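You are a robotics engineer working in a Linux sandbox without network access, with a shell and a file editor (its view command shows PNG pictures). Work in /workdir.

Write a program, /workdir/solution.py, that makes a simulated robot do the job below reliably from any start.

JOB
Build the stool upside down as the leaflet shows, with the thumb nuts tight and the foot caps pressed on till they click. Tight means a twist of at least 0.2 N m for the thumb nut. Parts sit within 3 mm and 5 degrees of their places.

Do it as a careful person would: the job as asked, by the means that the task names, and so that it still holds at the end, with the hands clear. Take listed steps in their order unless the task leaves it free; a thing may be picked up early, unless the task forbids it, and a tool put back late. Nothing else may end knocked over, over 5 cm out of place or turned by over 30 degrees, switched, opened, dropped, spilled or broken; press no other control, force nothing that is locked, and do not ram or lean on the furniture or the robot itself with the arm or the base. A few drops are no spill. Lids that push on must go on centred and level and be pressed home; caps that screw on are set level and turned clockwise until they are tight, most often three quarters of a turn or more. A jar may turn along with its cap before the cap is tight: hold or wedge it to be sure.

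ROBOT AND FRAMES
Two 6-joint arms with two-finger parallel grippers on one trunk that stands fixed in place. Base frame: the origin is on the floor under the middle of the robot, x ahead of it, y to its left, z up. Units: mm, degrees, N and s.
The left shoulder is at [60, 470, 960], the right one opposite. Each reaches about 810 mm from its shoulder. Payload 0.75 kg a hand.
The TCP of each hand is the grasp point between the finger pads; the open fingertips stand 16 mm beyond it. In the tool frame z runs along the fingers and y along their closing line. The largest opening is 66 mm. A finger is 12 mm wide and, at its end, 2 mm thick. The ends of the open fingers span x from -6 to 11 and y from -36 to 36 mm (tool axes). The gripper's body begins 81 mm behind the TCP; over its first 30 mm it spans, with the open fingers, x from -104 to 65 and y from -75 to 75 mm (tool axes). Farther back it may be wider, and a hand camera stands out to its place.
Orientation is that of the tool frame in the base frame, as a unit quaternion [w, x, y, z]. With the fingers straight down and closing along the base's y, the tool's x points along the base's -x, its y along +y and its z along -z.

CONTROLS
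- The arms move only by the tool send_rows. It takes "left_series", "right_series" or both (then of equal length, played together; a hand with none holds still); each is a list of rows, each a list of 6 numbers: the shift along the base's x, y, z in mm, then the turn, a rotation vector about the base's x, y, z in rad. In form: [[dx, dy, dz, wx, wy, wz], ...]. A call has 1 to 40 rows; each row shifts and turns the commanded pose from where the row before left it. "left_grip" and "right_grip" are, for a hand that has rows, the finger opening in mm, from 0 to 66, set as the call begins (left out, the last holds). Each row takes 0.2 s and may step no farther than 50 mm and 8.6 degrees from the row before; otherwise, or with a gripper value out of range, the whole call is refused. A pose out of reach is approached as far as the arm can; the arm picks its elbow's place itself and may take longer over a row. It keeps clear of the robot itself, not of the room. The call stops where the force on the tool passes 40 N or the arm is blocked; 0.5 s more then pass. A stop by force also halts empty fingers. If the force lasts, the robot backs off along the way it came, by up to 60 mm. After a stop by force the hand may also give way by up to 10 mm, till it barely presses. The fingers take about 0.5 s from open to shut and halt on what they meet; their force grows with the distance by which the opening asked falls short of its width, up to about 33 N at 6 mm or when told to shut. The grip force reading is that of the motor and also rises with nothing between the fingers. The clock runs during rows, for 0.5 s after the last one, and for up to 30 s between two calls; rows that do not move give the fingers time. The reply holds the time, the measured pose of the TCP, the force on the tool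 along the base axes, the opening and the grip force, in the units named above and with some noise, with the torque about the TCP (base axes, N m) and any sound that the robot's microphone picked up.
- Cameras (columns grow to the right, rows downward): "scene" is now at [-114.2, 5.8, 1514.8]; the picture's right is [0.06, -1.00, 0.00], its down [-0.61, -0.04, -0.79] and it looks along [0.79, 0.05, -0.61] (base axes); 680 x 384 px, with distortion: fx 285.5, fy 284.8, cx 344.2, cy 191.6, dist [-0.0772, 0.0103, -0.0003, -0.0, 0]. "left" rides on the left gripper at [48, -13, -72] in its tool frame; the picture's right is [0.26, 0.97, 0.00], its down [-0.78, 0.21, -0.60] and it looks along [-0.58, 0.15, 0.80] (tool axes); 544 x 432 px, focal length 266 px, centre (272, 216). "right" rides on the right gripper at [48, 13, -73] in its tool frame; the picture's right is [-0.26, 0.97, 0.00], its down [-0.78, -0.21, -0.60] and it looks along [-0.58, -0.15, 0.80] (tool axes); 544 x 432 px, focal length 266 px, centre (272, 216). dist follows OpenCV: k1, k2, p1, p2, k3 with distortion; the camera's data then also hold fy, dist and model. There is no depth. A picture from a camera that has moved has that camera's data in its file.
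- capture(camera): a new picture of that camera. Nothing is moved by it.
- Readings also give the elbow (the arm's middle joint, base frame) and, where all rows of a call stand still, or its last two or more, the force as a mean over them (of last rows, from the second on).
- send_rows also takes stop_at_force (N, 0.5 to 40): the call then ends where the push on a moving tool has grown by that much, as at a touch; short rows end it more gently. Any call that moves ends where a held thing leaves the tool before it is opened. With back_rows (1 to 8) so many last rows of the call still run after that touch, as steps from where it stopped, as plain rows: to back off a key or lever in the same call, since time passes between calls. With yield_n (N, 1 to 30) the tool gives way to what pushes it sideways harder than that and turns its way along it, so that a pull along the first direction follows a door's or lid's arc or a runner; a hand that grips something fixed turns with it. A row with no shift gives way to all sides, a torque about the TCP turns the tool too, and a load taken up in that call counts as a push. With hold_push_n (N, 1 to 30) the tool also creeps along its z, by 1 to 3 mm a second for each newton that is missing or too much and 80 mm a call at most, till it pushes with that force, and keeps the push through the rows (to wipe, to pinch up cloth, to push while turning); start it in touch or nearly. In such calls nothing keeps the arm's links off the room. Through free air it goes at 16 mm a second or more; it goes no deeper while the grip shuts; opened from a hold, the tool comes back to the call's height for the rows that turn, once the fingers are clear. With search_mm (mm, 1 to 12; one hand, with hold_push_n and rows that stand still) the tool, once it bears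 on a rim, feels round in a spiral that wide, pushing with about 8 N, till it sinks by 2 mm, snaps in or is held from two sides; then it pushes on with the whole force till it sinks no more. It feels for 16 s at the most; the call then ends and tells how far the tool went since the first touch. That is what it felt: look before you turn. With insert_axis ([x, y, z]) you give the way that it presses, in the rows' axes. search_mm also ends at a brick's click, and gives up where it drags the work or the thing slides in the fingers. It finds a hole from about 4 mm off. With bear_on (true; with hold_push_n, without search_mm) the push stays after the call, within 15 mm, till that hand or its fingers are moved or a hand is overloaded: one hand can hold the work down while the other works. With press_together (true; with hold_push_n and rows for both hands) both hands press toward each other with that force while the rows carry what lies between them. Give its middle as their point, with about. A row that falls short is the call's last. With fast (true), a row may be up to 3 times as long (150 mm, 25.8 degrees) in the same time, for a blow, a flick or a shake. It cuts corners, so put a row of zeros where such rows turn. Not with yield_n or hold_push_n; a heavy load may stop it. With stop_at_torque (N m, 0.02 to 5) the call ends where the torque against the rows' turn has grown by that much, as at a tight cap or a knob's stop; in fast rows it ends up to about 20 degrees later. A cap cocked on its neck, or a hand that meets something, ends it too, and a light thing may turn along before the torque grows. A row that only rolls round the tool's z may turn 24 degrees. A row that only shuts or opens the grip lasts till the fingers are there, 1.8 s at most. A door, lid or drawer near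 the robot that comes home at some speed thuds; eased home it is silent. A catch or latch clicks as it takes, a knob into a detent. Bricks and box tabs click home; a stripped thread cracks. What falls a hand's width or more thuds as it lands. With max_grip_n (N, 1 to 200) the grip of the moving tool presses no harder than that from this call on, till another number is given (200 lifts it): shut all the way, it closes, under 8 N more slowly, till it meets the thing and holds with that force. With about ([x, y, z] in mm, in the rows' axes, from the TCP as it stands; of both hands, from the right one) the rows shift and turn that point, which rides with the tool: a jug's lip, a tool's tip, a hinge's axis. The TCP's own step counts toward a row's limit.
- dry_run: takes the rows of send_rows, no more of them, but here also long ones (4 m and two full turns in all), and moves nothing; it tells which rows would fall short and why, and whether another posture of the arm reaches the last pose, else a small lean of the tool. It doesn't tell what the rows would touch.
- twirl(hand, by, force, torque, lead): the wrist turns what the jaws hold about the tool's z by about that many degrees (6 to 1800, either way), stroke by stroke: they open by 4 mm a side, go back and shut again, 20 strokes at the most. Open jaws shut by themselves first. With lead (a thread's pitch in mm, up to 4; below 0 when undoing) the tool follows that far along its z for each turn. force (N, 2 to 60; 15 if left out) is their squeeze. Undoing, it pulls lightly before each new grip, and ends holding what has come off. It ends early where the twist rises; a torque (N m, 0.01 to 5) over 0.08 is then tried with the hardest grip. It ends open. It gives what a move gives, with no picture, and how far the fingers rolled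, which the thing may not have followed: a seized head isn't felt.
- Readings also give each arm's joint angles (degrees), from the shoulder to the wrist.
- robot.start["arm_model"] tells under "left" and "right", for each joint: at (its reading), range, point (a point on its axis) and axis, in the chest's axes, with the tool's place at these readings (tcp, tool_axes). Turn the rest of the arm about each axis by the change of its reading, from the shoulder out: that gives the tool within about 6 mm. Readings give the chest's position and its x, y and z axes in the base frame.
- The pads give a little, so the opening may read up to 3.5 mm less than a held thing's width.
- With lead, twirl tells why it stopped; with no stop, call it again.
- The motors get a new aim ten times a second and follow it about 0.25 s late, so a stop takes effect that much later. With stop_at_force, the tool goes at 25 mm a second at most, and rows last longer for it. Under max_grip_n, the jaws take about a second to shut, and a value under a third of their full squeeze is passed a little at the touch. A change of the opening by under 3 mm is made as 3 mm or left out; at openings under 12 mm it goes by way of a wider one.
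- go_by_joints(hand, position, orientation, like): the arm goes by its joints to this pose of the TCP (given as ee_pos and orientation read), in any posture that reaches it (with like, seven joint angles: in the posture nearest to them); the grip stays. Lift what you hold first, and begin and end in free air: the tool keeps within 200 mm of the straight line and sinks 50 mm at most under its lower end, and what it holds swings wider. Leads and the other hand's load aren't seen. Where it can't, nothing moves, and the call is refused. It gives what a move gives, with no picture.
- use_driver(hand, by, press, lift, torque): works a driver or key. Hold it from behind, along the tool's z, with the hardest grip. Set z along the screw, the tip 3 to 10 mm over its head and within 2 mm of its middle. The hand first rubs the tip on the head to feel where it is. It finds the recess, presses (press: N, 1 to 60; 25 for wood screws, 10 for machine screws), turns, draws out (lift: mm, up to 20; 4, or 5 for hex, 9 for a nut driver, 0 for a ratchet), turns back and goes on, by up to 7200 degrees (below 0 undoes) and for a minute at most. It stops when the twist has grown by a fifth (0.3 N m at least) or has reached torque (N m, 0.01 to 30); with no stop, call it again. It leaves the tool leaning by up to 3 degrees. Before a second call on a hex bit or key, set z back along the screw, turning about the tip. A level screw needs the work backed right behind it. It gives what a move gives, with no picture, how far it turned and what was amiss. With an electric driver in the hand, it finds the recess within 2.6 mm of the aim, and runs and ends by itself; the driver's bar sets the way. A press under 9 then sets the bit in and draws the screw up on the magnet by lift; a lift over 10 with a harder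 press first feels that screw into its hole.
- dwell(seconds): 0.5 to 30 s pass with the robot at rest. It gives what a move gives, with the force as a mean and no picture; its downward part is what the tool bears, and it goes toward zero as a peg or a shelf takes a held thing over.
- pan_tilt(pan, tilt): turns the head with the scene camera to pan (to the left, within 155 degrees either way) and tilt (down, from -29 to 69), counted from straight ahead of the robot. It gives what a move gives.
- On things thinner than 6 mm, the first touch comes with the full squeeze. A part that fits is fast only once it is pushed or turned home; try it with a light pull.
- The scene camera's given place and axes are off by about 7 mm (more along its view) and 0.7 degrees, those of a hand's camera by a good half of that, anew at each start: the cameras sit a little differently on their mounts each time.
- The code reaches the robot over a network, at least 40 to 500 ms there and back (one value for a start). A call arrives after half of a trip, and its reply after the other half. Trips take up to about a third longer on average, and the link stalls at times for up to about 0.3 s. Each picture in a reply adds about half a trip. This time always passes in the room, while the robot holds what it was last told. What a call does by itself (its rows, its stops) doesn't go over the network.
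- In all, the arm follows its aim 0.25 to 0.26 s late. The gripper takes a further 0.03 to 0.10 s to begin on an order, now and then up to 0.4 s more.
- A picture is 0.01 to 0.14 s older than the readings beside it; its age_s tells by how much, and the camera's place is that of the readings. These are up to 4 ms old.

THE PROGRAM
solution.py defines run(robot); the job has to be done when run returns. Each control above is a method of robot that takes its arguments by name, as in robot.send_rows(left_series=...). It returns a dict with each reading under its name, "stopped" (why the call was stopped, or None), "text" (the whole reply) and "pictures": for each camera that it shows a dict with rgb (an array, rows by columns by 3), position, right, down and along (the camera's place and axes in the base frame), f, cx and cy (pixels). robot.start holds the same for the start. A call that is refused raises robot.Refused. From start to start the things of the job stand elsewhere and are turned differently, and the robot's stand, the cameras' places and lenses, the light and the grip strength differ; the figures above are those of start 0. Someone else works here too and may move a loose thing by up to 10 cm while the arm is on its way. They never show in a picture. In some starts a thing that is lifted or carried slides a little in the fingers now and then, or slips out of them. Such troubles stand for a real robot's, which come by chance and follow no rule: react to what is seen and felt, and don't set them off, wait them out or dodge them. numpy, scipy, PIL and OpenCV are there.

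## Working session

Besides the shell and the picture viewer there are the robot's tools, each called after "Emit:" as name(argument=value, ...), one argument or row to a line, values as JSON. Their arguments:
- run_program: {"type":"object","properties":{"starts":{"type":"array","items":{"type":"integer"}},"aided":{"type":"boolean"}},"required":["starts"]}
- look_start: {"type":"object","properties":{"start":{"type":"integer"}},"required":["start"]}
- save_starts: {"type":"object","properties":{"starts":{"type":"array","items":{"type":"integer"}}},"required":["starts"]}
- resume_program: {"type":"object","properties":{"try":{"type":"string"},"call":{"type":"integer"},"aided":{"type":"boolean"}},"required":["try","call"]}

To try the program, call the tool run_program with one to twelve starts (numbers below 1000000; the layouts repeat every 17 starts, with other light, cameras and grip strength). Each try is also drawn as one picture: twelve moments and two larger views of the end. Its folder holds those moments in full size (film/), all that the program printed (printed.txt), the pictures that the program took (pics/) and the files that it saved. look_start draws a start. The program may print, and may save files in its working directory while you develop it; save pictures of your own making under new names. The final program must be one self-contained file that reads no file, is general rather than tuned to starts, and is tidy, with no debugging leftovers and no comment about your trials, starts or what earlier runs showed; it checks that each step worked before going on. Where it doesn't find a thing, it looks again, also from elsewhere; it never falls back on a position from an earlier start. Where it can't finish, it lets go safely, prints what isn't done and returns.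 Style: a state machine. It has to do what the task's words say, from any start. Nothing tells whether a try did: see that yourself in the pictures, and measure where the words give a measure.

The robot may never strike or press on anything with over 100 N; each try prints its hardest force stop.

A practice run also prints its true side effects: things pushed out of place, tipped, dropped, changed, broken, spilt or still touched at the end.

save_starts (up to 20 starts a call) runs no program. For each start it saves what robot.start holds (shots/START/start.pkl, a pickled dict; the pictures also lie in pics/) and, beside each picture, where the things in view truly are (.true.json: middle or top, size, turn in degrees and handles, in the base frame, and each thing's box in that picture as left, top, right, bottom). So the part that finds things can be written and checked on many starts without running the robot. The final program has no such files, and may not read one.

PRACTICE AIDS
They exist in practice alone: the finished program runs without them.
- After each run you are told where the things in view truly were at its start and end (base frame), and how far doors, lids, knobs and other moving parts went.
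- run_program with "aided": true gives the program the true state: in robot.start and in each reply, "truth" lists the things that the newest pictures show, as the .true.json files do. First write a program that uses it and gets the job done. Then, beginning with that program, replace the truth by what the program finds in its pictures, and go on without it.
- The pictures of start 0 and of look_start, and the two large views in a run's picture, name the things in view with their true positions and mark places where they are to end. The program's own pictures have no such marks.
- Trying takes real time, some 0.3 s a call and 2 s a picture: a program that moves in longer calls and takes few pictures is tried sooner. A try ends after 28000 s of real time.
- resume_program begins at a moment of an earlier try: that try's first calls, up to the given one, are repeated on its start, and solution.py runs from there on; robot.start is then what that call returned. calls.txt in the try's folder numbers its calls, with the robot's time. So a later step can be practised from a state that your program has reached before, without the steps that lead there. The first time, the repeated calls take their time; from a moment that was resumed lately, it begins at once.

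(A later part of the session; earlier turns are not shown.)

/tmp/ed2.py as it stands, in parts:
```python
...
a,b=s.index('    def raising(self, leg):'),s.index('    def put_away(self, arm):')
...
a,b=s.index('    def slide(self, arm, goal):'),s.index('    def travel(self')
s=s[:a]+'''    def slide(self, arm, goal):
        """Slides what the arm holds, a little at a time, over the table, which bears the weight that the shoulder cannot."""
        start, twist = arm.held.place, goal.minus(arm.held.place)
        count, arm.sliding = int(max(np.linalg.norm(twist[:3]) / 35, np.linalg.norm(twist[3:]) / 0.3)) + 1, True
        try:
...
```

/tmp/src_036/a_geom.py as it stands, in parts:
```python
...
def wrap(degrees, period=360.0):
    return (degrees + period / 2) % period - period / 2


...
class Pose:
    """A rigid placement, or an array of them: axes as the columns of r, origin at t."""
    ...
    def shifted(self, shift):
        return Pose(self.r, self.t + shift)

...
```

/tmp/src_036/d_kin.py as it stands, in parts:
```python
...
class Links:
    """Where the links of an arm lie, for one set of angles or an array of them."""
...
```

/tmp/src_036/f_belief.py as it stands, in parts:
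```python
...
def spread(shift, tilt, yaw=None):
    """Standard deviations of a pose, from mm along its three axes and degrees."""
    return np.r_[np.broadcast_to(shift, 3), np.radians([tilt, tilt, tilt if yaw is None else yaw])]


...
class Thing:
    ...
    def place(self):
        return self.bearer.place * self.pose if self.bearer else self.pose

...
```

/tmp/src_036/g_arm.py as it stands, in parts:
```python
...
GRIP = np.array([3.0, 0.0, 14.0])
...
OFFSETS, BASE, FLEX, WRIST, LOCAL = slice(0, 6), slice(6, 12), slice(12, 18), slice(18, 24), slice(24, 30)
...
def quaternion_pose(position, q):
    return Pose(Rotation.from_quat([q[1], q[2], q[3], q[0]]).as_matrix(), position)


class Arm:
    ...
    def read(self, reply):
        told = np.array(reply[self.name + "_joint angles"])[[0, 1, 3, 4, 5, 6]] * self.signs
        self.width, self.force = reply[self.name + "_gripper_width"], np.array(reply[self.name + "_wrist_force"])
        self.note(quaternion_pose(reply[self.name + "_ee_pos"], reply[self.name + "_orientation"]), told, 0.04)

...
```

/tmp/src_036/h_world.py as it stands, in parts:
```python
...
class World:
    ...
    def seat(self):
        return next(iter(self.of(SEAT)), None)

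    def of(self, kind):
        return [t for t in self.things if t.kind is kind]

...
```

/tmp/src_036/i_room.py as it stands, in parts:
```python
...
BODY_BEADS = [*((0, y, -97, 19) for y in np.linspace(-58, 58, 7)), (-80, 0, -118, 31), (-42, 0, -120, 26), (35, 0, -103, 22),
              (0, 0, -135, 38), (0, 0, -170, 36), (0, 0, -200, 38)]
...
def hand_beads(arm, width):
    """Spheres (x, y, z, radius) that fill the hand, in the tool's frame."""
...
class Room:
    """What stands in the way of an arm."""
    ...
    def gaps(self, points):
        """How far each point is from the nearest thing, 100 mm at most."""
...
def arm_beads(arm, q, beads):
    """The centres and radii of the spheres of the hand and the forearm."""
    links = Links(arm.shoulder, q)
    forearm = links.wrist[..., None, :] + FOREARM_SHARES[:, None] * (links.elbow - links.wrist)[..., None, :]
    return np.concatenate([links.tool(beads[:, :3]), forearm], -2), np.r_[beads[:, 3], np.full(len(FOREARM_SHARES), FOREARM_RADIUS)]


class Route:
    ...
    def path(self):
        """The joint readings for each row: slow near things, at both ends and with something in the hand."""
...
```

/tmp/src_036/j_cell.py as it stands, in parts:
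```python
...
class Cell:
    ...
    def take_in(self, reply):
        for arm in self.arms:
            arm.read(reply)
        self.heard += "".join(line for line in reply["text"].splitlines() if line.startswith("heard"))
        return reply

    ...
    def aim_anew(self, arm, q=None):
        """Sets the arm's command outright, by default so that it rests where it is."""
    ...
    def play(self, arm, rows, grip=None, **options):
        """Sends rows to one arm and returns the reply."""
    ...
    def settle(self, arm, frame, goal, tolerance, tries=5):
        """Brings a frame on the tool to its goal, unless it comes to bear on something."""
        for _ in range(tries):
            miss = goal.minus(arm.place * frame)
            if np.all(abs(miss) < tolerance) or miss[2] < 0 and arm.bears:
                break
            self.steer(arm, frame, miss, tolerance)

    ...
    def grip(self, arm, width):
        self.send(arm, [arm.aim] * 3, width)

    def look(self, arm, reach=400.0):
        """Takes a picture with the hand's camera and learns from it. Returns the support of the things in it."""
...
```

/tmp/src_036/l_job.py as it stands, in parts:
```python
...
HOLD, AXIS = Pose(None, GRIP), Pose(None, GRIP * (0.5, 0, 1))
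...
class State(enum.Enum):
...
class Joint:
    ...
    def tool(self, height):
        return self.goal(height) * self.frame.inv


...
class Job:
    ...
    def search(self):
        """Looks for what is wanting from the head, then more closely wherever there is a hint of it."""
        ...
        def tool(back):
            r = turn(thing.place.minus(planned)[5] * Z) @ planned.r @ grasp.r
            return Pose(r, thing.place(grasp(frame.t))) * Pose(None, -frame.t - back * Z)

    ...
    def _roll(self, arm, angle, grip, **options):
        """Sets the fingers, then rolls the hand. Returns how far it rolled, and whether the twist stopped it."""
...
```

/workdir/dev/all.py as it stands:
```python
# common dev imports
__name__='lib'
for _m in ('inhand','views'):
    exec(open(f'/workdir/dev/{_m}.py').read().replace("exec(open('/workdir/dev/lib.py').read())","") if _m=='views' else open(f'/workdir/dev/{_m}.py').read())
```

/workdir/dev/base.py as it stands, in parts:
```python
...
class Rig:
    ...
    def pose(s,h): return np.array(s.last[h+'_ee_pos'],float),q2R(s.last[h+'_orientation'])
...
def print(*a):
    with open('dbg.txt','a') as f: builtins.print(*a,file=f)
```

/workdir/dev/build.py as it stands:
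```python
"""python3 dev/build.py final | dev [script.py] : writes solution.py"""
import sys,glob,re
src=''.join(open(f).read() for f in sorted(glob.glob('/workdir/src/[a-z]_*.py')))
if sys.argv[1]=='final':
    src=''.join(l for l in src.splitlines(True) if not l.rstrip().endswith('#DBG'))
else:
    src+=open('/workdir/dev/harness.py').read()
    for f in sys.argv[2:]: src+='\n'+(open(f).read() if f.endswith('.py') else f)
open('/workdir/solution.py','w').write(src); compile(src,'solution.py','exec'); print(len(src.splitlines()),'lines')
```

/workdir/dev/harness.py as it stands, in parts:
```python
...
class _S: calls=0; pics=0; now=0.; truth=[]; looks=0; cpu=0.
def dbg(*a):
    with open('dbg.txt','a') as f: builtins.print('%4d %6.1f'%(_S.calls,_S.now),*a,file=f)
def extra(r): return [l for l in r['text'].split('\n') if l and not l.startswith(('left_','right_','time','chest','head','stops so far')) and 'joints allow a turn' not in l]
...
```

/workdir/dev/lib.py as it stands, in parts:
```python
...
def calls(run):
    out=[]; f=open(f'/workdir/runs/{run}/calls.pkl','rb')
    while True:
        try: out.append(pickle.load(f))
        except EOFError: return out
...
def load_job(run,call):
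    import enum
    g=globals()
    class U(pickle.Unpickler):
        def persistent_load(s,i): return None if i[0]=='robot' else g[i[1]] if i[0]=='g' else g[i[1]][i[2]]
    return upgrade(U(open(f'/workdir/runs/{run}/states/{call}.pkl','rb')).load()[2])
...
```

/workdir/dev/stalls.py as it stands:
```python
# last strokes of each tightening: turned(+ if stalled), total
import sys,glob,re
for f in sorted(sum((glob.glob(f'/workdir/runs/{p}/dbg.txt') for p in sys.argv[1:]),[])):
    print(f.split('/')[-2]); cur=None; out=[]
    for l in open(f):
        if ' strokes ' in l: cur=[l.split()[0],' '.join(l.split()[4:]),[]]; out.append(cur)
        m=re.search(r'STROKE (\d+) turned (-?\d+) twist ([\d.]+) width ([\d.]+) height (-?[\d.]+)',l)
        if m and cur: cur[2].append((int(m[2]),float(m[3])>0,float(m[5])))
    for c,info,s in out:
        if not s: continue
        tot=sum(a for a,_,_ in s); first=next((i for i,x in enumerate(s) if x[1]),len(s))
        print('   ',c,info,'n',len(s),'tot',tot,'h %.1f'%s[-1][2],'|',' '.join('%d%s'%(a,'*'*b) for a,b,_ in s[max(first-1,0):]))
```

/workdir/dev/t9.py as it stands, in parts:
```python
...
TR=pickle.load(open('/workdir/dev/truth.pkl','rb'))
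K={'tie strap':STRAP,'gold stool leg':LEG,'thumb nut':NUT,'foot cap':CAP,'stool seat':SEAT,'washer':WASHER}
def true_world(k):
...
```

```bash
cd /workdir; python3 dev/stalls.py '035_*' '034_*' | cut -c1-130
```

```text
034_start204
    627 left tilt 10 120 n 21 tot 2295 h 0.0 | 119 76* 37* 62*
    748 right tilt 5 120 n 21 tot 2215 h -0.2 | 118 11* 52* 12*
    864 right tilt 18 80 n 31 tot 2328 h 2.7 | 79
    1021 right tilt 18 80 n 7 tot 309 h 0.6 | 63 51* 30* 33* 35* 34*
    1094 left tilt 5 120 n 21 tot 2200 h 0.5 | 119 25* 10* 24*
034_start205
    484 left tilt 5 120 n 21 tot 2231 h 0.9 | 119 52* 34* 8*
    594 left tilt 21 60 n 43 tot 2434 h -0.2 | 58 47* 49* 51*
    787 left tilt 10 120 n 21 tot 2327 h 0.0 | 118 82* 65* 65*
    919 left tilt 5 120 n 21 tot 2225 h 1.0 | 118 26* 32* 33*
034_start210
    527 right tilt 14 80 n 31 tot 2307 h 1.1 | 78 38* 41* 23*
    678 right tilt 5 120 n 20 tot 2207 h 2.0 | 118 118* 118 118 118 118 117* 119 118 118 118 117* 118 117 117* 54* 32*
    789 left tilt 14 80 n 31 tot 2329 h -0.6 | 78 49* 41* 39*
    943 left tilt 10 120 n 21 tot 2303 h 0.3 | 119 102* 20* 62*
034_start211
    451 right tilt 5 120 n 20 tot 2149 h 0.6 | 119 117* 7* 5*
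    557 right tilt 18 80 n 34 tot 2449 h 1.0 | 79 74* 26* 27*
    737 left tilt 10 80 n 30 tot 2187 h 1.0 | 79 47* 10* 10*
    901 left tilt 5 100 n 24 tot 2188 h 0.3 | 99 98* 6* 9*
034_start214
    638 right tilt 14 120 n 23 tot 2225 h 0.7 | 118 21* 11* 6*
    754 right tilt 5 120 n 21 tot 2160 h 0.9 | 118 11* 5* 9*
    880 left tilt 10 100 n 24 tot 2173 h 0.3 | 99 90* 6* 5*
    1001 left tilt 5 120 n 21 tot 2172 h 0.4 | 118 19* 6* 9*
034_start216
    508 right tilt 5 120 n 20 tot 2157 h 0.1 | 119 118* 11* 12*
    605 right tilt 14 120 n 23 tot 2234 h 0.8 | 118 35* 7* 7*
    719 left tilt 5 120 n 21 tot 2164 h 0.2 | 118 9* 10* 8*
    849 left tilt 18 80 n 32 tot 2228 h 0.8 | 78 59* 5* 8*
034_start217
    521 right tilt 5 120 n 21 tot 2199 h 0.4 | 119 52* 4* 5*
    630 right tilt 5 120 n 21 tot 2179 h 0.4 | 118 13* 9* 21*
    732 left tilt 5 120 n 21 tot 2159 h 0.2 | 118 9* 4* 7*
    854 left tilt 21 80 n 34 tot 2291 h 0.5 | 78 49* 15* 5*
034_start218
    536 right tilt 10 120 n 21 tot 2340 h 0.6 | 119 102* 60* 61*
    651 right tilt 5 120 n 21 tot 2238 h -0.3 | 118 32* 34* 35*
    762 left tilt 5 120 n 21 tot 2244 h 0.6 | 119 32* 34* 35*
    906 left tilt 18 80 n 32 tot 2367 h -0.6 | 79 77* 63* 66*
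034_start219
    521 right tilt 10 120 n 21 tot 2217 h 1.0 | 119 73* 15* 6*
    658 right tilt 5 120 n 21 tot 2178 h 0.3 | 118 19* 4* 17*
    782 left tilt 5 120 n 21 tot 2173 h 0.3 | 118 20* 6* 9*
    889 left tilt 21 100 n 30 tot 2391 h 0.1 | 98 66* 26* 9*
035_start222
    549 left tilt 5 120 n 18 tot 2128 h 0.4 | 119 117* 119 118 119 119 118 118* 118 118* 118* 115*
    658 right tilt 21 100 n 31 tot 2505 h 0.4 | 99 64* 99 99 99 100 99 99 99 99 99 100 98 99 99 98 99 99 43* 52* 38*
    853 left tilt 10 120 n 21 tot 2365 h 0.1 | 119 104* 81* 64*
    989 left tilt 5 120 n 21 tot 2255 h 1.5 | 118 36* 43* 41*
035_start223
    760 right tilt 5 120 n 20 tot 2155 h 0.3 | 119 114* 8* 12*
    888 right tilt 18 100 n 29 tot 2423 h 0.3 | 99 40* 33* 35*
    1021 left tilt 10 120 n 21 tot 2193 h 0.6 | 119 58* 5* 15*
    1157 left tilt 5 120 n 21 tot 2202 h 0.4 | 118 32* 16* 16*
035_start224
    379 right tilt 14 80 n 31 tot 2328 h 0.4 | 78 62* 29* 31*
    526 right tilt 5 120 n 21 tot 2221 h -0.4 | 118 15* 55* 16*
    631 left tilt 5 120 n 21 tot 2259 h 0.2 | 118 52* 14* 53*
    754 left tilt 10 120 n 21 tot 2321 h -0.0 | 119 80* 37* 81*
035_start225
    862 right tilt 10 100 n 25 tot 2341 h 0.8 | 98 79* 46* 45*
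    980 right tilt 5 100 n 24 tot 2205 h 0.3 | 99 94* 8* 26*
    1091 right tilt 0 60 n 40 tot 2208 h 1.7 | 58 15* 11* 17*
035_start226
    585 right tilt 5 120 n 21 tot 2180 h 0.8 | 118 18* 8* 16*
    720 left tilt 21 120 n 26 tot 2424 h 0.9 | 119 81* 68* 64*
    884 left tilt 5 120 n 21 tot 2236 h 0.4 | 119 55* 12* 27*
    1021 left tilt 10 120 n 21 tot 2234 h 1.1 | 118 55* 31* 33*
035_start229
    512 right tilt 14 120 n 23 tot 2241 h 0.8 | 118 43* 5* 7*
    662 right tilt 5 120 n 21 tot 2168 h -0.5 | 119 23* 3* 5*
    914 left tilt 5 120 n 21 tot 2175 h 1.0 | 118 21* 7* 9*
    1028 left tilt 10 100 n 24 tot 2182 h 0.2 | 99 91* 13* 7*
035_start230
    568 right tilt 10 80 n 31 tot 2260 h 1.7 | 78 26* 9* 25*
    713 right tilt 5 120 n 20 tot 2152 h -0.4 | 119 116* 7* 12*
    822 left tilt 10 120 n 21 tot 2219 h 0.3 | 118 62* 22* 21*
    968 left tilt 14 80 n 30 tot 2228 h 0.9 | 79 71* 21* 20*
035_start232
    674 right tilt 14 120 n 23 tot 2368 h 0.4 | 119 60* 68* 48*
    813 right tilt 5 120 n 21 tot 2262 h 0.5 | 117 40* 43* 43*
    927 left tilt 10 100 n 25 tot 2280 h 0.4 | 99 60* 19* 23*
    1089 left tilt 21 100 n 30 tot 2540 h 0.4 | 98 78* 82* 83*
035_start237
    676 left tilt 5 120 n 21 tot 2212 h 0.5 | 118 31* 11* 30*
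    791 left tilt 21 120 n 26 tot 2362 h 0.4 | 119 79* 63* 9*
    927 left tilt 10 120 n 21 tot 2244 h 0.5 | 119 58* 32* 35*
    1069 left tilt 5 120 n 21 tot 2227 h 0.3 | 119 52* 8* 25*
```

```bash
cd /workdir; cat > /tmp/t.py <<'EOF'
exec(open('/workdir/dev/all.py').read())
def show(run,a,b):
    print(run); prev=None
    for c,n,kw,r in calls(run):
        if a<=c<=b and 'stop_at_torque' in kw:
            h='left' if 'left_series' in kw else 'right'
            q=r[h+'_orientation']; R=quaternion_pose(r[h+'_ee_pos'],q).r
            m=re.search(r'row (\d+)',r['stopped'] or '')
            print('  ',c,'rows',len(kw[h+'_series']),'stop',m and m[1],'j6 %.0f -> %.1f'%(prev[h+'_joint angles'][6],r[h+'_joint angles'][6]),'Tz %.2f (before %.2f)'%(np.dot(r[h+'_wrist_torque'],R[:,2]),np.dot(prev[h+'_wrist_torque'],R[:,2])),'w %.1f g %.0f'%(r[h+'_gripper_width'],r[h+'_gripper_force']),'F',r[h+'_wrist_force'],'dt %.1f'%(r['time']-prev['time']))
        if 'left_ee_pos' in r and n!='capture': prev=r
show('036_start244',598,700)
show('036_start250',935,975)
show('035_start232',1150,1200)
show('034_start218',595,612)
show('034_start217',570,595)
EOF
python3 /tmp/t.py | cut -c1-160
```

```text
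036_start244
   602 rows 9 stop None j6 -25 -> 93.0 Tz -0.21 (before -0.00) w 25.2 g 34 F [-3.1, -3.4, -0.2] dt 2.7
   606 rows 9 stop 9 j6 -25 -> 92.7 Tz -0.13 (before 0.01) w 24.8 g 33 F [-1.0, -2.4, 0.8] dt 3.1
   610 rows 9 stop 9 j6 -25 -> 92.4 Tz -0.09 (before 0.02) w 25.2 g 33 F [-0.3, -0.8, 1.1] dt 3.7
   614 rows 9 stop None j6 -25 -> 92.8 Tz -0.31 (before -0.01) w 24.8 g 33 F [-1.9, -3.4, -0.4] dt 3.3
   620 rows 9 stop 9 j6 -25 -> 91.8 Tz -0.15 (before 0.00) w 24.8 g 33 F [-0.5, 0.1, -0.3] dt 3.2
   624 rows 9 stop 9 j6 -25 -> 92.9 Tz -0.05 (before -0.02) w 24.8 g 33 F [-1.9, -1.5, 1.0] dt 3.9
   628 rows 9 stop 9 j6 -25 -> 93.0 Tz -0.06 (before -0.01) w 24.8 g 33 F [-1.2, -2.3, 1.3] dt 3.9
   635 rows 9 stop 9 j6 -25 -> 92.3 Tz -0.10 (before 0.01) w 25.2 g 33 F [-0.3, -0.1, 1.1] dt 3.2
   639 rows 9 stop 9 j6 -25 -> 92.3 Tz -0.11 (before -0.01) w 24.8 g 32 F [-0.3, -0.8, 1.4] dt 3.9
   643 rows 9 stop 9 j6 -24 -> 92.2 Tz -0.11 (before 0.01) w 24.5 g 33 F [-0.1, -1.4, 2.3] dt 3.7
   647 rows 9 stop 9 j6 -25 -> 92.3 Tz -0.10 (before 0.02) w 24.8 g 33 F [-0.3, 0.3, 1.1] dt 3.8
   661 rows 8 stop None j6 -6 -> 93.0 Tz -0.05 (before 0.00) w 25.2 g 32 F [-3.6, -6.2, 0.8] dt 2.6
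   663 rows 8 stop None j6 -6 -> 93.3 Tz -0.14 (before 0.05) w 24.8 g 33 F [-3.5, -4.6, 0.1] dt 2.6
   665 rows 8 stop None j6 -5 -> 92.7 Tz -0.30 (before -0.01) w 24.8 g 33 F [-2.7, -4.7, -0.4] dt 2.5
   671 rows 8 stop 8 j6 -6 -> 92.0 Tz -0.08 (before 0.00) w 24.8 g 33 F [-0.1, -0.7, -0.3] dt 2.9
   675 rows 8 stop 8 j6 -6 -> 91.6 Tz -0.10 (before 0.02) w 24.8 g 33 F [-1.1, -2.7, 0.0] dt 3.5
   681 rows 8 stop 8 j6 -6 -> 92.1 Tz -0.13 (before 0.03) w 25.2 g 33 F [-2.0, -3.5, 0.0] dt 3.0
   685 rows 8 stop 8 j6 -5 -> 91.2 Tz -0.06 (before 0.01) w 25.2 g 32 F [0.0, 0.2, 0.4] dt 3.5
   689 rows 8 stop 8 j6 -5 -> 91.2 Tz -0.11 (before -0.03) w 24.5 g 33 F [-0.3, -1.5, 0.7] dt 3.5
036_start250
   937 rows 7 stop None j6 -163 -> -84.0 Tz -0.03 (before 0.03) w 25.7 g 25 F [6.5, 6.6, -0.6] dt 2.1
   942 rows 7 stop None j6 -163 -> -84.5 Tz -0.11 (before -0.02) w 26.0 g 24 F [9.4, 9.1, -9.6] dt 2.5
   949 rows 7 stop None j6 -163 -> -84.4 Tz -0.08 (before -0.01) w 25.3 g 24 F [7.0, 5.4, -8.8] dt 2.2
   954 rows 7 stop None j6 -164 -> -84.9 Tz -0.04 (before -0.01) w 25.6 g 23 F [8.1, 6.2, -0.4] dt 2.5
   958 rows 7 stop None j6 -163 -> -83.8 Tz -0.05 (before 0.02) w 25.4 g 24 F [6.0, 7.0, -9.3] dt 2.2
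   964 rows 7 stop None j6 -164 -> -84.9 Tz -0.10 (before -0.01) w 26.2 g 24 F [8.8, 10.5, -8.6] dt 2.6
   971 rows 7 stop None j6 -163 -> -84.8 Tz -0.06 (before 0.03) w 25.4 g 24 F [8.9, 7.1, -4.4] dt 2.1
035_start232
   1151 rows 8 stop None j6 -58 -> -156.8 Tz -0.17 (before -0.03) w 26.0 g 23 F [-3.9, 3.4, 0.7] dt 2.4
   1154 rows 8 stop None j6 -59 -> -157.7 Tz -0.15 (before 0.01) w 26.0 g 22 F [-1.0, 3.2, 1.1] dt 2.8
   1156 rows 8 stop None j6 -59 -> -157.7 Tz -0.14 (before 0.01) w 26.4 g 23 F [-1.1, 2.0, 4.9] dt 2.4
   1158 rows 8 stop None j6 -60 -> -157.7 Tz -0.20 (before -0.02) w 26.4 g 23 F [-0.3, 2.0, 0.1] dt 2.4
   1160 rows 8 stop None j6 -59 -> -157.9 Tz -0.19 (before -0.02) w 26.4 g 23 F [-0.5, 3.9, 0.2] dt 2.3
   1165 rows 8 stop None j6 -59 -> -157.9 Tz -0.14 (before 0.00) w 26.4 g 23 F [-0.3, 4.3, -1.2] dt 2.4
   1167 rows 8 stop None j6 -60 -> -157.9 Tz -0.16 (before -0.01) w 26.4 g 23 F [0.2, 2.5, 0.2] dt 2.4
   1169 rows 8 stop None j6 -60 -> -157.8 Tz -0.15 (before -0.01) w 26.0 g 23 F [-0.5, -0.8, 4.6] dt 2.3
   1174 rows 8 stop None j6 -58 -> -157.1 Tz -0.14 (before 0.02) w 26.4 g 23 F [-3.4, 2.0, 3.2] dt 2.4
   1177 rows 8 stop None j6 -59 -> -157.7 Tz -0.15 (before -0.01) w 26.4 g 24 F [-5.2, 5.7, 2.8] dt 2.9
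   1179 rows 8 stop None j6 -59 -> -157.8 Tz -0.12 (before 0.01) w 26.4 g 22 F [-3.2, 2.7, 4.9] dt 2.4
   1181 rows 8 stop None j6 -59 -> -157.7 Tz -0.12 (before 0.03) w 26.0 g 23 F [-2.9, 2.6, 3.3] dt 2.4
   1185 rows 8 stop 8 j6 -58 -> -136.9 Tz 0.18 (before 0.01) w 25.2 g 23 F [1.9, -1.9, 0.4] dt 2.7
   1192 rows 8 stop 8 j6 -58 -> -140.3 Tz 0.16 (before -0.03) w 25.6 g 22 F [4.5, -2.7, 0.1] dt 2.9
   1196 rows 8 stop 8 j6 -60 -> -143.2 Tz 0.14 (before 0.03) w 25.2 g 23 F [1.9, 0.6, -0.7] dt 3.5
034_start218
   596 rows 9 stop None j6 -154 -> -34.1 Tz -0.12 (before 0.04) w 25.7 g 28 F [10.3, 6.7, -0.7] dt 3.0
   599 rows 9 stop None j6 -154 -> -34.2 Tz -0.06 (before -0.01) w 25.3 g 28 F [7.6, 4.4, -2.8] dt 3.2
   603 rows 9 stop None j6 -154 -> -34.6 Tz -0.05 (before -0.02) w 25.4 g 28 F [6.7, 3.6, -1.1] dt 2.6
   605 rows 9 stop 9 j6 -153 -> -50.3 Tz 0.14 (before 0.00) w 25.1 g 28 F [-2.4, -2.1, -0.1] dt 2.9
034_start217
   570 rows 9 stop None j6 -158 -> -39.9 Tz -0.03 (before -0.02) w 25.1 g 33 F [5.6, 2.2, -0.6] dt 3.2
   575 rows 9 stop None j6 -159 -> -40.2 Tz -0.06 (before 0.01) w 24.7 g 32 F [5.6, 3.6, -0.1] dt 2.9
   577 rows 9 stop None j6 -158 -> -40.1 Tz -0.08 (before -0.03) w 24.7 g 33 F [7.9, 4.9, -0.7] dt 2.8
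   580 rows 9 stop None j6 -158 -> -40.2 Tz -0.04 (before -0.03) w 25.1 g 33 F [5.8, 4.1, -2.0] dt 3.7
   584 rows 9 stop None j6 -159 -> -39.3 Tz -0.06 (before 0.03) w 24.7 g 32 F [3.3, 0.5, -0.5] dt 3.0
   586 rows 9 stop 7 j6 -158 -> -106.5 Tz 0.32 (before -0.03) w 24.3 g 33 F [-3.5, -1.6, -0.4] dt 2.5
   590 rows 9 stop 5 j6 -158 -> -153.9 Tz 0.31 (before -0.02) w 24.7 g 33 F [0.9, 0.0, 0.1] dt 2.9
```

```bash
cd /workdir; cat > /tmp/t.py <<'EOF'
exec(open('/workdir/dev/all.py').read())
def clear(run,state,call,hand):
    job=load_job(run,state); arm=next(a for a in job.arms if a.name==hand); C=calls(run)
    r=next(r for c,n,kw,r in C if c==call); arm.read(r)
    nut=job.slot.thing; room=Room.of(job.world,nut)
    beads=hand_beads(arm,25)
    print(run,call,'q',arm.q.round(),'seat',job.world.seat.place.t.round(),'nut',nut.place.t.round(),'tool',arm.place.t.round())
    for d in (-120,-90,-60,-30,-15,0,10):
        q=arm.q+arm.errors[OFFSETS]+(0,0,0,0,0,d)
        pts,rad=arm_beads(arm,q,beads); g=room.gaps(pts)-rad
        body=g[:len(BODY_BEADS)+1]; k=np.argmin(body); f=g[len(BODY_BEADS)+1:-7]
        print('   roll',d,'body gap %.1f'%body[k],'bead',beads[k].round(),'at',pts[k].round(),'finger %.1f'%f.min(),'forearm %.0f'%g[-7:].min())
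clear('036_start244',594,614,'right')
clear('036_start253',605,619,'right')
EOF
python3 /tmp/t.py | cut -c1-160; grep -n "STROKE" runs/036_start250/dbg.txt | awk '$2>1000 && $2<1030' | cut -c1-130
```

```text
036_start244 614 q [56. 47. 67. -1. 69. 93.] seat [421.  19. 741.] nut [348. -48. 778.] tool [350. -48. 803.]
   roll -120 body gap 24.4 bead [ 48.  13. -83.  17.] at [340. -83. 891.] finger 11.0 forearm 70
   roll -90 body gap 15.7 bead [ 48.  13. -83.  17.] at [319. -67. 892.] finger 9.5 forearm 70
   roll -60 body gap 30.3 bead [  35.    0. -103.   22.] at [328. -49. 910.] finger 7.9 forearm 70
   roll -30 body gap 33.8 bead [  0. -58. -97.  19.] at [352. -94. 904.] finger 7.8 forearm 70
   roll -15 body gap 19.3 bead [  0. -58. -97.  19.] at [338. -90. 905.] finger 7.8 forearm 70
   roll 0 body gap 8.4 bead [  0. -58. -97.  19.] at [325. -82. 906.] finger 7.6 forearm 70
   roll 10 body gap 6.1 bead [  0. -58. -97.  19.] at [317. -75. 906.] finger 8.0 forearm 70
036_start253 619 q [55. 37. 87. -1. 60. 91.] seat [410. -42. 739.] nut [ 338. -111.  777.] tool [ 340. -111.  802.]
   roll -120 body gap 16.2 bead [ 48.  13. -83.  17.] at [ 317. -140.  887.] finger 2.9 forearm 70
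   roll -90 body gap 17.1 bead [ 48.  13. -83.  17.] at [ 297. -124.  889.] finger 3.1 forearm 70
   roll -60 body gap 31.6 bead [  35.    0. -103.   22.] at [ 307. -106.  907.] finger 3.7 forearm 70
   roll -30 body gap 22.5 bead [  0. -58. -97.  19.] at [ 330. -151.  901.] finger 8.1 forearm 70
   roll -15 body gap 9.4 bead [  0. -58. -97.  19.] at [ 315. -147.  902.] finger 11.3 forearm 70
   roll 0 body gap 3.4 bead [  0. -58. -97.  19.] at [ 303. -139.  903.] finger 14.4 forearm 70
   roll 10 body gap 6.5 bead [  0. -58. -97.  19.] at [ 295. -132.  903.] finger 16.1 forearm 70
```

```bash
cd /workdir; ls runs | tr '\n' ' ' | cut -c1-1500; echo; cat > /tmp/t.py <<'EOF'
exec(open('/workdir/dev/all.py').read())
for run in sorted(os.listdir('/workdir/runs')):
    if not os.path.exists(f'/workdir/runs/{run}/calls.pkl') or int(run[:3])<27: continue
    try: C=calls(run)
    except Exception as e: continue
    n=sum('stop_at_torque' in kw for c,_,kw,r in C); t=[r['truth'] for c,_,kw,r in C if r.get('truth')]
    if n and t: print(run,n,len(t),len(C)); last=t[-1]
print([x for x in last if 'nut' in str(x.get('name'))][:1])
EOF
python3 /tmp/t.py | cut -c1-600
```

```text
002_start1 003_start1 004_start0 004_start1 004_start2 004_start3 004_start4 004_start5 004_start6 004_start7 004_start8 005_start10 005_start11 005_start12 005_start13 005_start14 005_start15 005_start16 005_start9 006_start1 007_start3 007_start5 007_start6 007_start9 008_start3 009_start3 010_start3 011_start3 012_start3 013_start3 014_start3 015_start3 016_start3 017_start3 018_start3 019_start0 020_start0 021_start0 022_start3 023_start102 023_start103 023_start104 023_start107 023_start110 023_start112 023_start115 023_start118 024_start3 024_start7 025_start0 025_start1 025_start2 025_start3 025_start5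 025_start9 026_start5 027_start1 027_start10 027_start2 027_start4 027_start5 027_start6 027_start7 027_start8 028_start0 028_start3 029_start1 029_start10 029_start2 029_start4 029_start5 029_start7 029_start8 029_start9 030_start10 030_start5 030_start6 030_start7 031_start0 031_start10 031_start5 031_start6 031_start7 032_start1 032_start11 032_start2 032_start3 032_start4 032_start5 032_start8 032_start9 033_start3 034_start204 034_start205 034_start210 034_start211 034_start214 034_start216 034_start217 034_start218 034_start219 035_start222 035_start223 035_start224 035_start225 035_start226 035_start229 035_start230 035_start232 035_start237 036_start238 036_start242 036_start244 036_start245 036_start248 036_start250 036_start251 036_start252 036_start253 

029_start10 106 1199 1199
029_start5 21 961 961
029_start7 112 1164 1164
029_start9 117 1333 1333
032_start2 75 1533 1533
032_start3 94 1219 1219
032_start5 99 1583 1583
032_start9 94 1230 1230
[{'name': 'thumb nut', 'centre': [507.0, 62.0, 780.0], 'size': [26.0, 26.0, 17.0], 'yaw': 178.0, 'tilt': 0, 'foot_top_z': [772.0, 789.0]}]
```

```bash
cd /workdir; cat > dev/nutyaw.py <<'EOF'
exec(open('/workdir/dev/all.py').read())
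def nutyaw(run,last=5):
    C=calls(run); seqs=[]; prev=None; seat=0
    for c,n,kw,r in C:
        tr=r.get('truth') or []
        seat=next((t['yaw'] for t in tr if t['name']=='stool seat'),seat)
        if 'stop_at_torque' in kw:
            h='left' if 'left_series' in kw else 'right'; P=quaternion_pose(r[h+'_ee_pos'],r[h+'_orientation'])
            nuts=[t for t in tr if t['name']=='thumb nut' and np.linalg.norm(np.subtract(t['centre'][:2],P.t[:2]))<50]
            if not seqs or c-seqs[-1][-1][0]>25: seqs.append([])
            seqs[-1].append((c,abs(r[h+'_joint angles'][6]-prev[h+'_joint angles'][6]),bool(r['stopped']),np.dot(r[h+'_wrist_torque'],P.r[:,2]),r[h+'_gripper_force'],180-P.lean,nuts[0]['yaw']-seat if nuts else np.nan,seat))
        if 'left_ee_pos' in r and n!='capture': prev=r
    print(run)
    for s in seqs:
        print('  grip %.0f tilt %.0f |'%s[-1][4:6],' '.join('%.0f%s[nut %.0f T %.2f]'%(b[1],'*'*b[2],wrap(a[6]-b[6]),b[3]) for a,b in list(zip(s,s[1:]))[-last:]))
if __name__=='lib':
  for run in sys.argv[1:]: nutyaw(run)
EOF
python3 dev/nutyaw.py 029_start10 029_start7 029_start9 032_start2 032_start3 032_start5 032_start9 | cut -c1-200
```

```text
029_start10
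  grip 34 tilt 3 | 119[nut nan T -0.08] 118[nut nan T -0.10] 60*[nut nan T 0.23] 15*[nut nan T 0.21] 14*[nut nan T 0.18]
  grip 32 tilt 12 | 79[nut 79 T -0.12] 78[nut 77 T -0.24] 56*[nut 24 T 0.30] 18*[nut 2 T 0.23] 20*[nut -12 T 0.29]
  grip 33 tilt 19 | 79[nut 74 T -0.11] 78[nut 76 T -0.18] 32*[nut 15 T 0.16] 34*[nut 4 T 0.22] 33*[nut 2 T 0.20]
  grip 32 tilt 5 | 119[nut 120 T 0.01] 118[nut 120 T -0.21] 26*[nut 25 T 0.19] 13*[nut -7 T 0.28] 25*[nut 7 T 0.25]
029_start7
  grip 33 tilt 5 | 119[nut 123 T -0.05] 118[nut 118 T -0.13] 48*[nut 38 T 0.25] 10*[nut -11 T 0.22] 19*[nut 9 T 0.29]
  grip 33 tilt 22 | 79[nut nan T -0.13] 78[nut nan T -0.27] 29*[nut nan T 0.17] 29*[nut nan T 0.17] 31*[nut nan T 0.23]
  grip 33 tilt 13 | 79[nut 82 T -0.08] 78[nut 79 T -0.11] 60*[nut 44 T 0.20] 40*[nut 18 T 0.24] 41*[nut 1 T 0.24]
  grip 33 tilt 4 | 99[nut 97 T -0.10] 98[nut 97 T -0.13] 28*[nut 15 T 0.17] 16*[nut 16 T 0.33] 10*[nut -8 T 0.22]
029_start9
  grip 28 tilt 5 | 119[nut nan T -0.08] 118[nut nan T -0.05] 45*[nut nan T 0.22] 25*[nut nan T 0.32] 15*[nut nan T 0.24]
  grip 27 tilt 22 | 79[nut 76 T -0.12] 78[nut 75 T -0.12] 79[nut 75 T -0.13] 78[nut 75 T -0.15] 79[nut 71 T -0.01]
  grip 28 tilt 24 | 52*[nut 40 T 0.19] 42*[nut 3 T 0.15] 30*[nut 9 T 0.28] 32*[nut 0 T 0.16] 30*[nut 0 T 0.15]
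  grip 28 tilt 10 | 118[nut 122 T -0.09] 119[nut 114 T -0.09] 106*[nut 102 T 0.25] 25*[nut 3 T 0.28] 25*[nut 0 T 0.26]
  grip 29 tilt 21 | 79[nut 74 T -0.16] 78[nut 66 T -0.28] 57*[nut 21 T 0.18] 59*[nut 3 T 0.20] 62*[nut 0 T 0.15]
032_start2
  grip 24 tilt 17 | 79[nut 72 T -0.09] 78[nut 44 T -0.22] 47*[nut 7 T 0.17] 46*[nut 2 T 0.14] 48*[nut 0 T 0.14]
  grip 23 tilt 5 | 118[nut 121 T -0.08] 118[nut 115 T -0.27] 11*[nut -10 T 0.14] 51*[nut 16 T 0.18] 9*[nut 9 T 0.31]
  grip 24 tilt 11 | 118[nut nan T -0.11] 119[nut nan T -0.06] 91*[nut nan T 0.20] 10*[nut nan T 0.35] 58*[nut nan T 0.17]
032_start3
  grip 30 tilt 2 | 118[nut 122 T -0.04] 119[nut 118 T -0.11] 26*[nut 25 T 0.31] 14*[nut -13 T 0.21] 14*[nut -1 T 0.22]
  grip 29 tilt 23 | 99[nut 92 T -0.13] 98[nut 85 T -0.31] 37*[nut 11 T 0.29] 38*[nut 3 T 0.33] 39*[nut 1 T 0.25]
  grip 29 tilt 3 | 119[nut 122 T -0.35] 118[nut 117 T -0.10] 37*[nut 34 T 0.33] 3*[nut -10 T 0.21] 20*[nut -3 T 0.20]
  grip 29 tilt 11 | 118[nut 116 T -0.11] 119[nut 116 T -0.08] 83*[nut 75 T 0.22] 7*[nut -7 T 0.23] 33*[nut 4 T 0.26]
032_start5
  grip 33 tilt 4 | 119[nut nan T -0.01] 119[nut nan T -0.11] 34*[nut nan T 0.31] 22*[nut nan T 0.24] 16*[nut nan T 0.23]
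  grip 26 tilt 21 | 53[nut 138 T 0.02] 54[nut 0 T 0.01] 54[nut 0 T 0.00]
  grip 33 tilt 5 | 119[nut 115 T -0.04] 118[nut 115 T -0.04] 81*[nut 71 T 0.30] 15*[nut 8 T 0.14] 6*[nut -3 T 0.30]
  grip 33 tilt 27 | 99[nut 2 T -0.04] 100[nut 0 T -0.01] 40*[nut 16 T 0.17] 42*[nut 4 T 0.18] 41*[nut 0 T 0.15]
  grip 33 tilt 11 | 119[nut 122 T -0.15] 118[nut 119 T -0.11] 73*[nut 50 T 0.26] 46*[nut 9 T 0.31] 8*[nut 5 T 0.38]
032_start9
  grip 28 tilt 13 | 118[nut 117 T -0.04] 119[nut 118 T -0.02] 98*[nut 82 T 0.21] 36*[nut 7 T 0.17] 37*[nut 1 T 0.15]
  grip 28 tilt 4 | 118[nut nan T -0.03] 118[nut nan T -0.11] 48*[nut nan T 0.23] 11*[nut nan T 0.26] 48*[nut nan T 0.16]
  grip 28 tilt 11 | 119[nut 124 T -0.07] 118[nut 117 T -0.08] 79*[nut 50 T 0.25] 42*[nut 0 T 0.23] 40*[nut 0 T 0.17]
  grip 28 tilt 13 | 78[nut 78 T -0.10] 78[nut 72 T -0.28] 62*[nut 15 T 0.21] 22*[nut 0 T 0.07] 27*[nut 0 T 0.18]
```

```bash
cd /workdir; cat > /tmp/t.py <<'EOF'
exec(open('/workdir/dev/all.py').read())
for run in sorted(os.listdir('/workdir/runs')):
    if not run[:3] in('034','035','036'): continue
    C=calls(run); g={'left':[],'right':[]}; first=None; fs=None
    for c,n,kw,r in C:
        if 'stop_at_torque' in kw:
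            h='left' if 'left_series' in kw else 'right'; g[h].append(r[h+'_gripper_force']); first=first or (c,r['time'],h)
            if r['stopped'] and not fs: fs=(c,r['time'])
    print(run[4:],'L %.0f R %.0f'%(np.median(g['left'] or [0]),np.median(g['right'])),first,fs)
EOF
python3 /tmp/t.py; cat dev/upgrade.py
```

```text
start204 L 23 R 23 (635, 1166.7, 'left') (704, 1316.3)
start205 L 27 R nan (494, 714.0, 'left') (546, 823.5)
start210 L 29 R 29 (537, 828.2, 'right') (629, 986.9)
start211 L 32 R 32 (459, 665.6, 'right') (511, 770.4)
start214 L 32 R 32 (647, 1091.0, 'right') (711, 1235.9)
start216 L 32 R 32 (516, 924.1, 'right') (566, 1042.7)
start217 L 33 R 33 (530, 901.2, 'right') (586, 1028.7)
start218 L 28 R 28 (545, 772.5, 'right') (605, 889.7)
start219 L 33 R 33 (531, 827.1, 'right') (610, 983.6)
start222 L 28 R 28 (559, 773.4, 'left') (582, 817.6)
start223 L 29 R 29 (768, 1548.5, 'right') (823, 1669.8)
start224 L 25 R 25 (388, 614.1, 'right') (485, 782.8)
start225 L 0 R 25 (870, 2105.7, 'right') (935, 2255.5)
start226 L 33 R 33 (594, 963.7, 'right') (668, 1105.5)
start229 L 32 R 32 (520, 787.6, 'right') (590, 926.6)
start230 L 33 R 33 (578, 790.0, 'right') (661, 942.4)
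start232 L 23 R 23 (683, 986.3, 'right') (762, 1126.1)
start237 L 33 R nan (685, 1129.2, 'left') (732, 1247.0)
start238 L 30 R 30 (694, 1303.2, 'left') (754, 1431.0)
start242 L 33 R 33 (541, 827.4, 'right') (618, 970.6)
start244 L 33 R 33 (483, 735.5, 'right') (555, 876.9)
start245 L 33 R 33 (558, 841.6, 'right') (616, 958.0)
start248 L 29 R 29 (575, 920.4, 'right') (660, 1079.0)
start250 L 24 R 24 (510, 716.6, 'right') (559, 817.5)
start251 L 25 R 25 (484, 754.0, 'right') (561, 892.2)
start252 L 27 R 27 (638, 1164.7, 'right') (699, 1306.7)
start253 L 29 R 29 (507, 957.6, 'right') (564, 1100.6)
def upgrade(job):
    w=job.world
    if w.outline is not None and w.outline.shape[1]==2: w.outline=spatial.ConvexHull(w.outline).equations
    for t in w.things: t.__dict__.setdefault('troubles',0)
    w.__dict__.setdefault('fallen',[]); job.cell.__dict__.setdefault('support',{})
    for s in job.slots: s.__dict__.setdefault('turned',0.0)
    w.__dict__.setdefault('last_seen',{})
    for k,v in dict(waived={RACK},searches=0,fumbles=0).items(): job.__dict__.setdefault(k,v)
    if job.planner and job.planner.handicaps[job.arms[0],LEG].shape[1]!=len(HANDLING[LEG].tilts):
        for a in job.arms: h=job.planner.handicaps[a,LEG]; job.planner.handicaps[a,LEG]=np.c_[h,h[:,[1,3,5,23,24,25,26,27,28]]]
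    return job
numpy/_core/fromnumeric.py:3860: RuntimeWarning: Mean of empty slice.
  return _methods._mean(a, axis=axis, dtype=dtype,
numpy/_core/_methods.py:144: RuntimeWarning: invalid value encountered in scalar divide
  ret = ret.dtype.type(ret / rcount)
```

```bash
cd /workdir; grep -n "" runs/036_start250/calls.txt | sed -n 554,562p | cut -c1-140; cat > dev/x11.py <<'EOF'
RESUME='/workdir/runs/036_start250/states/502.pkl'
def nut_truth(arm):
    seat=next((t['yaw'] for t in _S.truth if t['name']=='stool seat'),np.nan)
    n=[t for t in _S.truth if t['name']=='thumb nut' and np.linalg.norm(np.subtract(t['centre'][:2],arm.place(GRIP)[:2]))<30]
    return 'nut %s seat %s'%(n[0]['yaw'] if n else None,seat)
def tz(arm,r): return 'T %.2f g %.0f'%(np.dot(r[arm.name+'_wrist_torque'],Links(arm.shoulder,arm.q).tool.r[:,2]),r[arm.name+'_gripper_force'])
def slow(job,arm,n,step,tag):
    cell=job.cell; cell.grip(arm,0); cell.grip(arm,0)
    for i in range(n):
        axis=Links(arm.shoulder,arm.aim).tool.r[:,2]; arm.aim=arm.aim+(0,0,0,0,0,step)
        r=cell.play(arm,[[0,0,0,*(axis*math.radians(step)).tolist()]]+[[0.]*6]*3)
        dbg('X',tag,i,'j6 %.1f lag %.2f'%(arm.q[5],arm.aim[5]-arm.q[5]),tz(arm,r),nut_truth(arm),'w %.1f'%arm.width,'F',arm.force)
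    cell.grip(arm,38); dbg('X',tag,'opened',nut_truth(arm)); cell.robot.dwell(seconds=2); dbg('X',tag,'later',nut_truth(arm))
def PATCH(job):
    cell=job.cell; cell.take_in(cell.robot.start); arm=job.arms[1]; slot=job.slot; nut=slot.thing; seat=job.world.seat
    nut.pose=nut.pose.shifted(-5.8*Z); arm.parked=False
    cell.aim_anew(arm); end=arm.aim[5]
    def back(depth=10):
        job._roll(arm,end-115-arm.aim[5],38); cell.look(arm,250)
        cell.settle(arm,AXIS,Pose(arm.place.r,(seat.place*slot.pose)((0,0,depth))),spread(1.0,3),4); cell.aim_anew(arm)
        dbg('X back',depth,((seat.place*slot.pose).inv*arm.place*AXIS).t,nut_truth(arm))
    back(); slow(job,arm,22,4,'A')
    back(); t=job._roll(arm,100,0,stop_at_torque=0.26); dbg('X fast',t,nut_truth(arm)); cell.grip(arm,38); dbg('X opened',nut_truth(arm))
    back(); slow(job,arm,12,4,'B')
    back(6); slow(job,arm,12,4,'deep')
    back(); job._roll(arm,40,38)
    for tq in (0.2,0.3):
        r=cell.take_in(cell.robot.twirl(hand=arm.name,by=40,force=60,torque=tq)); dbg('X twirl',tq,nut_truth(arm),extra(r)); cell.aim_anew(arm)
    job.state=State.DONE; job.finish=lambda:None
EOF
python3 dev/build.py dev dev/x11.py
```

```text
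554:554 808.9 s send_rows
555:555 811.5 s send_rows
556:556 814.0 s send_rows
557:557 814.9 s send_rows
558:558 815.7 s go_by_joints
559:559 817.5 s send_rows
560:560 818.3 s go_by_joints
561:561 819.9 s send_rows
562:562 819.9 s capture
3081 lines
```

Emit:
resume_program(
  try="036_start250",
  call=555,
  aided=true,
)

```text
start 250: the program ran to its end; ended at 949 s after 91 calls; force stops 0; side effects: none; picture: runs/037_start250/film.png
truly, at the start (base frame, mm): stool seat middle [457.0, -22.0, 761.0], turned -176.0 degrees; tie strap middle [367.0, 287.0, 756.0], turned -73.0 degrees; tie strap middle [419.0, 303.0, 756.0], turned -73.0 degrees; gold stool leg middle [605.0, 429.0, 829.0], turned 39.0 degrees; washer middle [368.0, -268.0, 759.0], turned -77.0 degrees; gold stool leg middle [603.0, 229.0, 829.0], turned 27.0 degrees; washer middle [379.0, -317.0, 759.0], turned -77.0 degrees; gold stool leg middle [508.0, -273.0, 829.0], turned -11.0 degrees; washer middle [390.0, -366.0, 759.0], turned -77.0 degrees; gold stool leg middle [714.0, -404.0, 829.0], turned -57.0 degrees; washer middle [401.0, -414.0, 759.0], turned -77.0 degrees; thumb nut middle [678.0, -294.0, 748.0], turned 78.0 degrees; foot cap middle [320.0, 476.0, 752.0], turned -167.0 degrees; thumb nut middle [262.0, -135.0, 748.0], turned 38.0 degrees; foot cap middle [276.0, 281.0, 752.0], turned -118.0 degrees; thumb nut middle [337.0, -476.0, 748.0], turned 10.0 degrees
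truly, at the end (base frame, mm): stool seat middle [457.0, -22.0, 761.0], turned -176.0 degrees; tie strap middle [463.0, -92.0, 767.0], turned -176.0 degrees; tie strap middle [452.0, 47.0, 767.0], turned -176.0 degrees; gold stool leg middle [367.0, 56.0, 851.0], turned -86.0 degrees; washer middle [522.0, 53.0, 771.0], turned -17.0 degrees; gold stool leg middle [537.0, 68.0, 851.0], turned -176.0 degrees; washer middle [383.0, 43.0, 771.0], turned -119.0 degrees; gold stool leg middle [378.0, -113.0, 851.0], turned 4.0 degrees; gold stool leg middle [547.0, -102.0, 851.0], turned 93.0 degrees; washer middle [532.0, -88.0, 771.0], turned 89.0 degrees; foot cap middle [320.0, 476.0, 752.0], turned -167.0 degrees; thumb nut middle [262.0, -135.0, 748.0], turned 38.0 degrees; foot cap middle [276.0, 281.0, 752.0], turned -118.0 degrees; thumb nut middle [392.0, -97.0, 780.0], turned 38.0 degrees; foot cap middle [489.0, 197.0, 752.0], turned 29.0 degrees; thumb nut middle [279.0, -316.0, 748.0], turned -134.0 degrees
```

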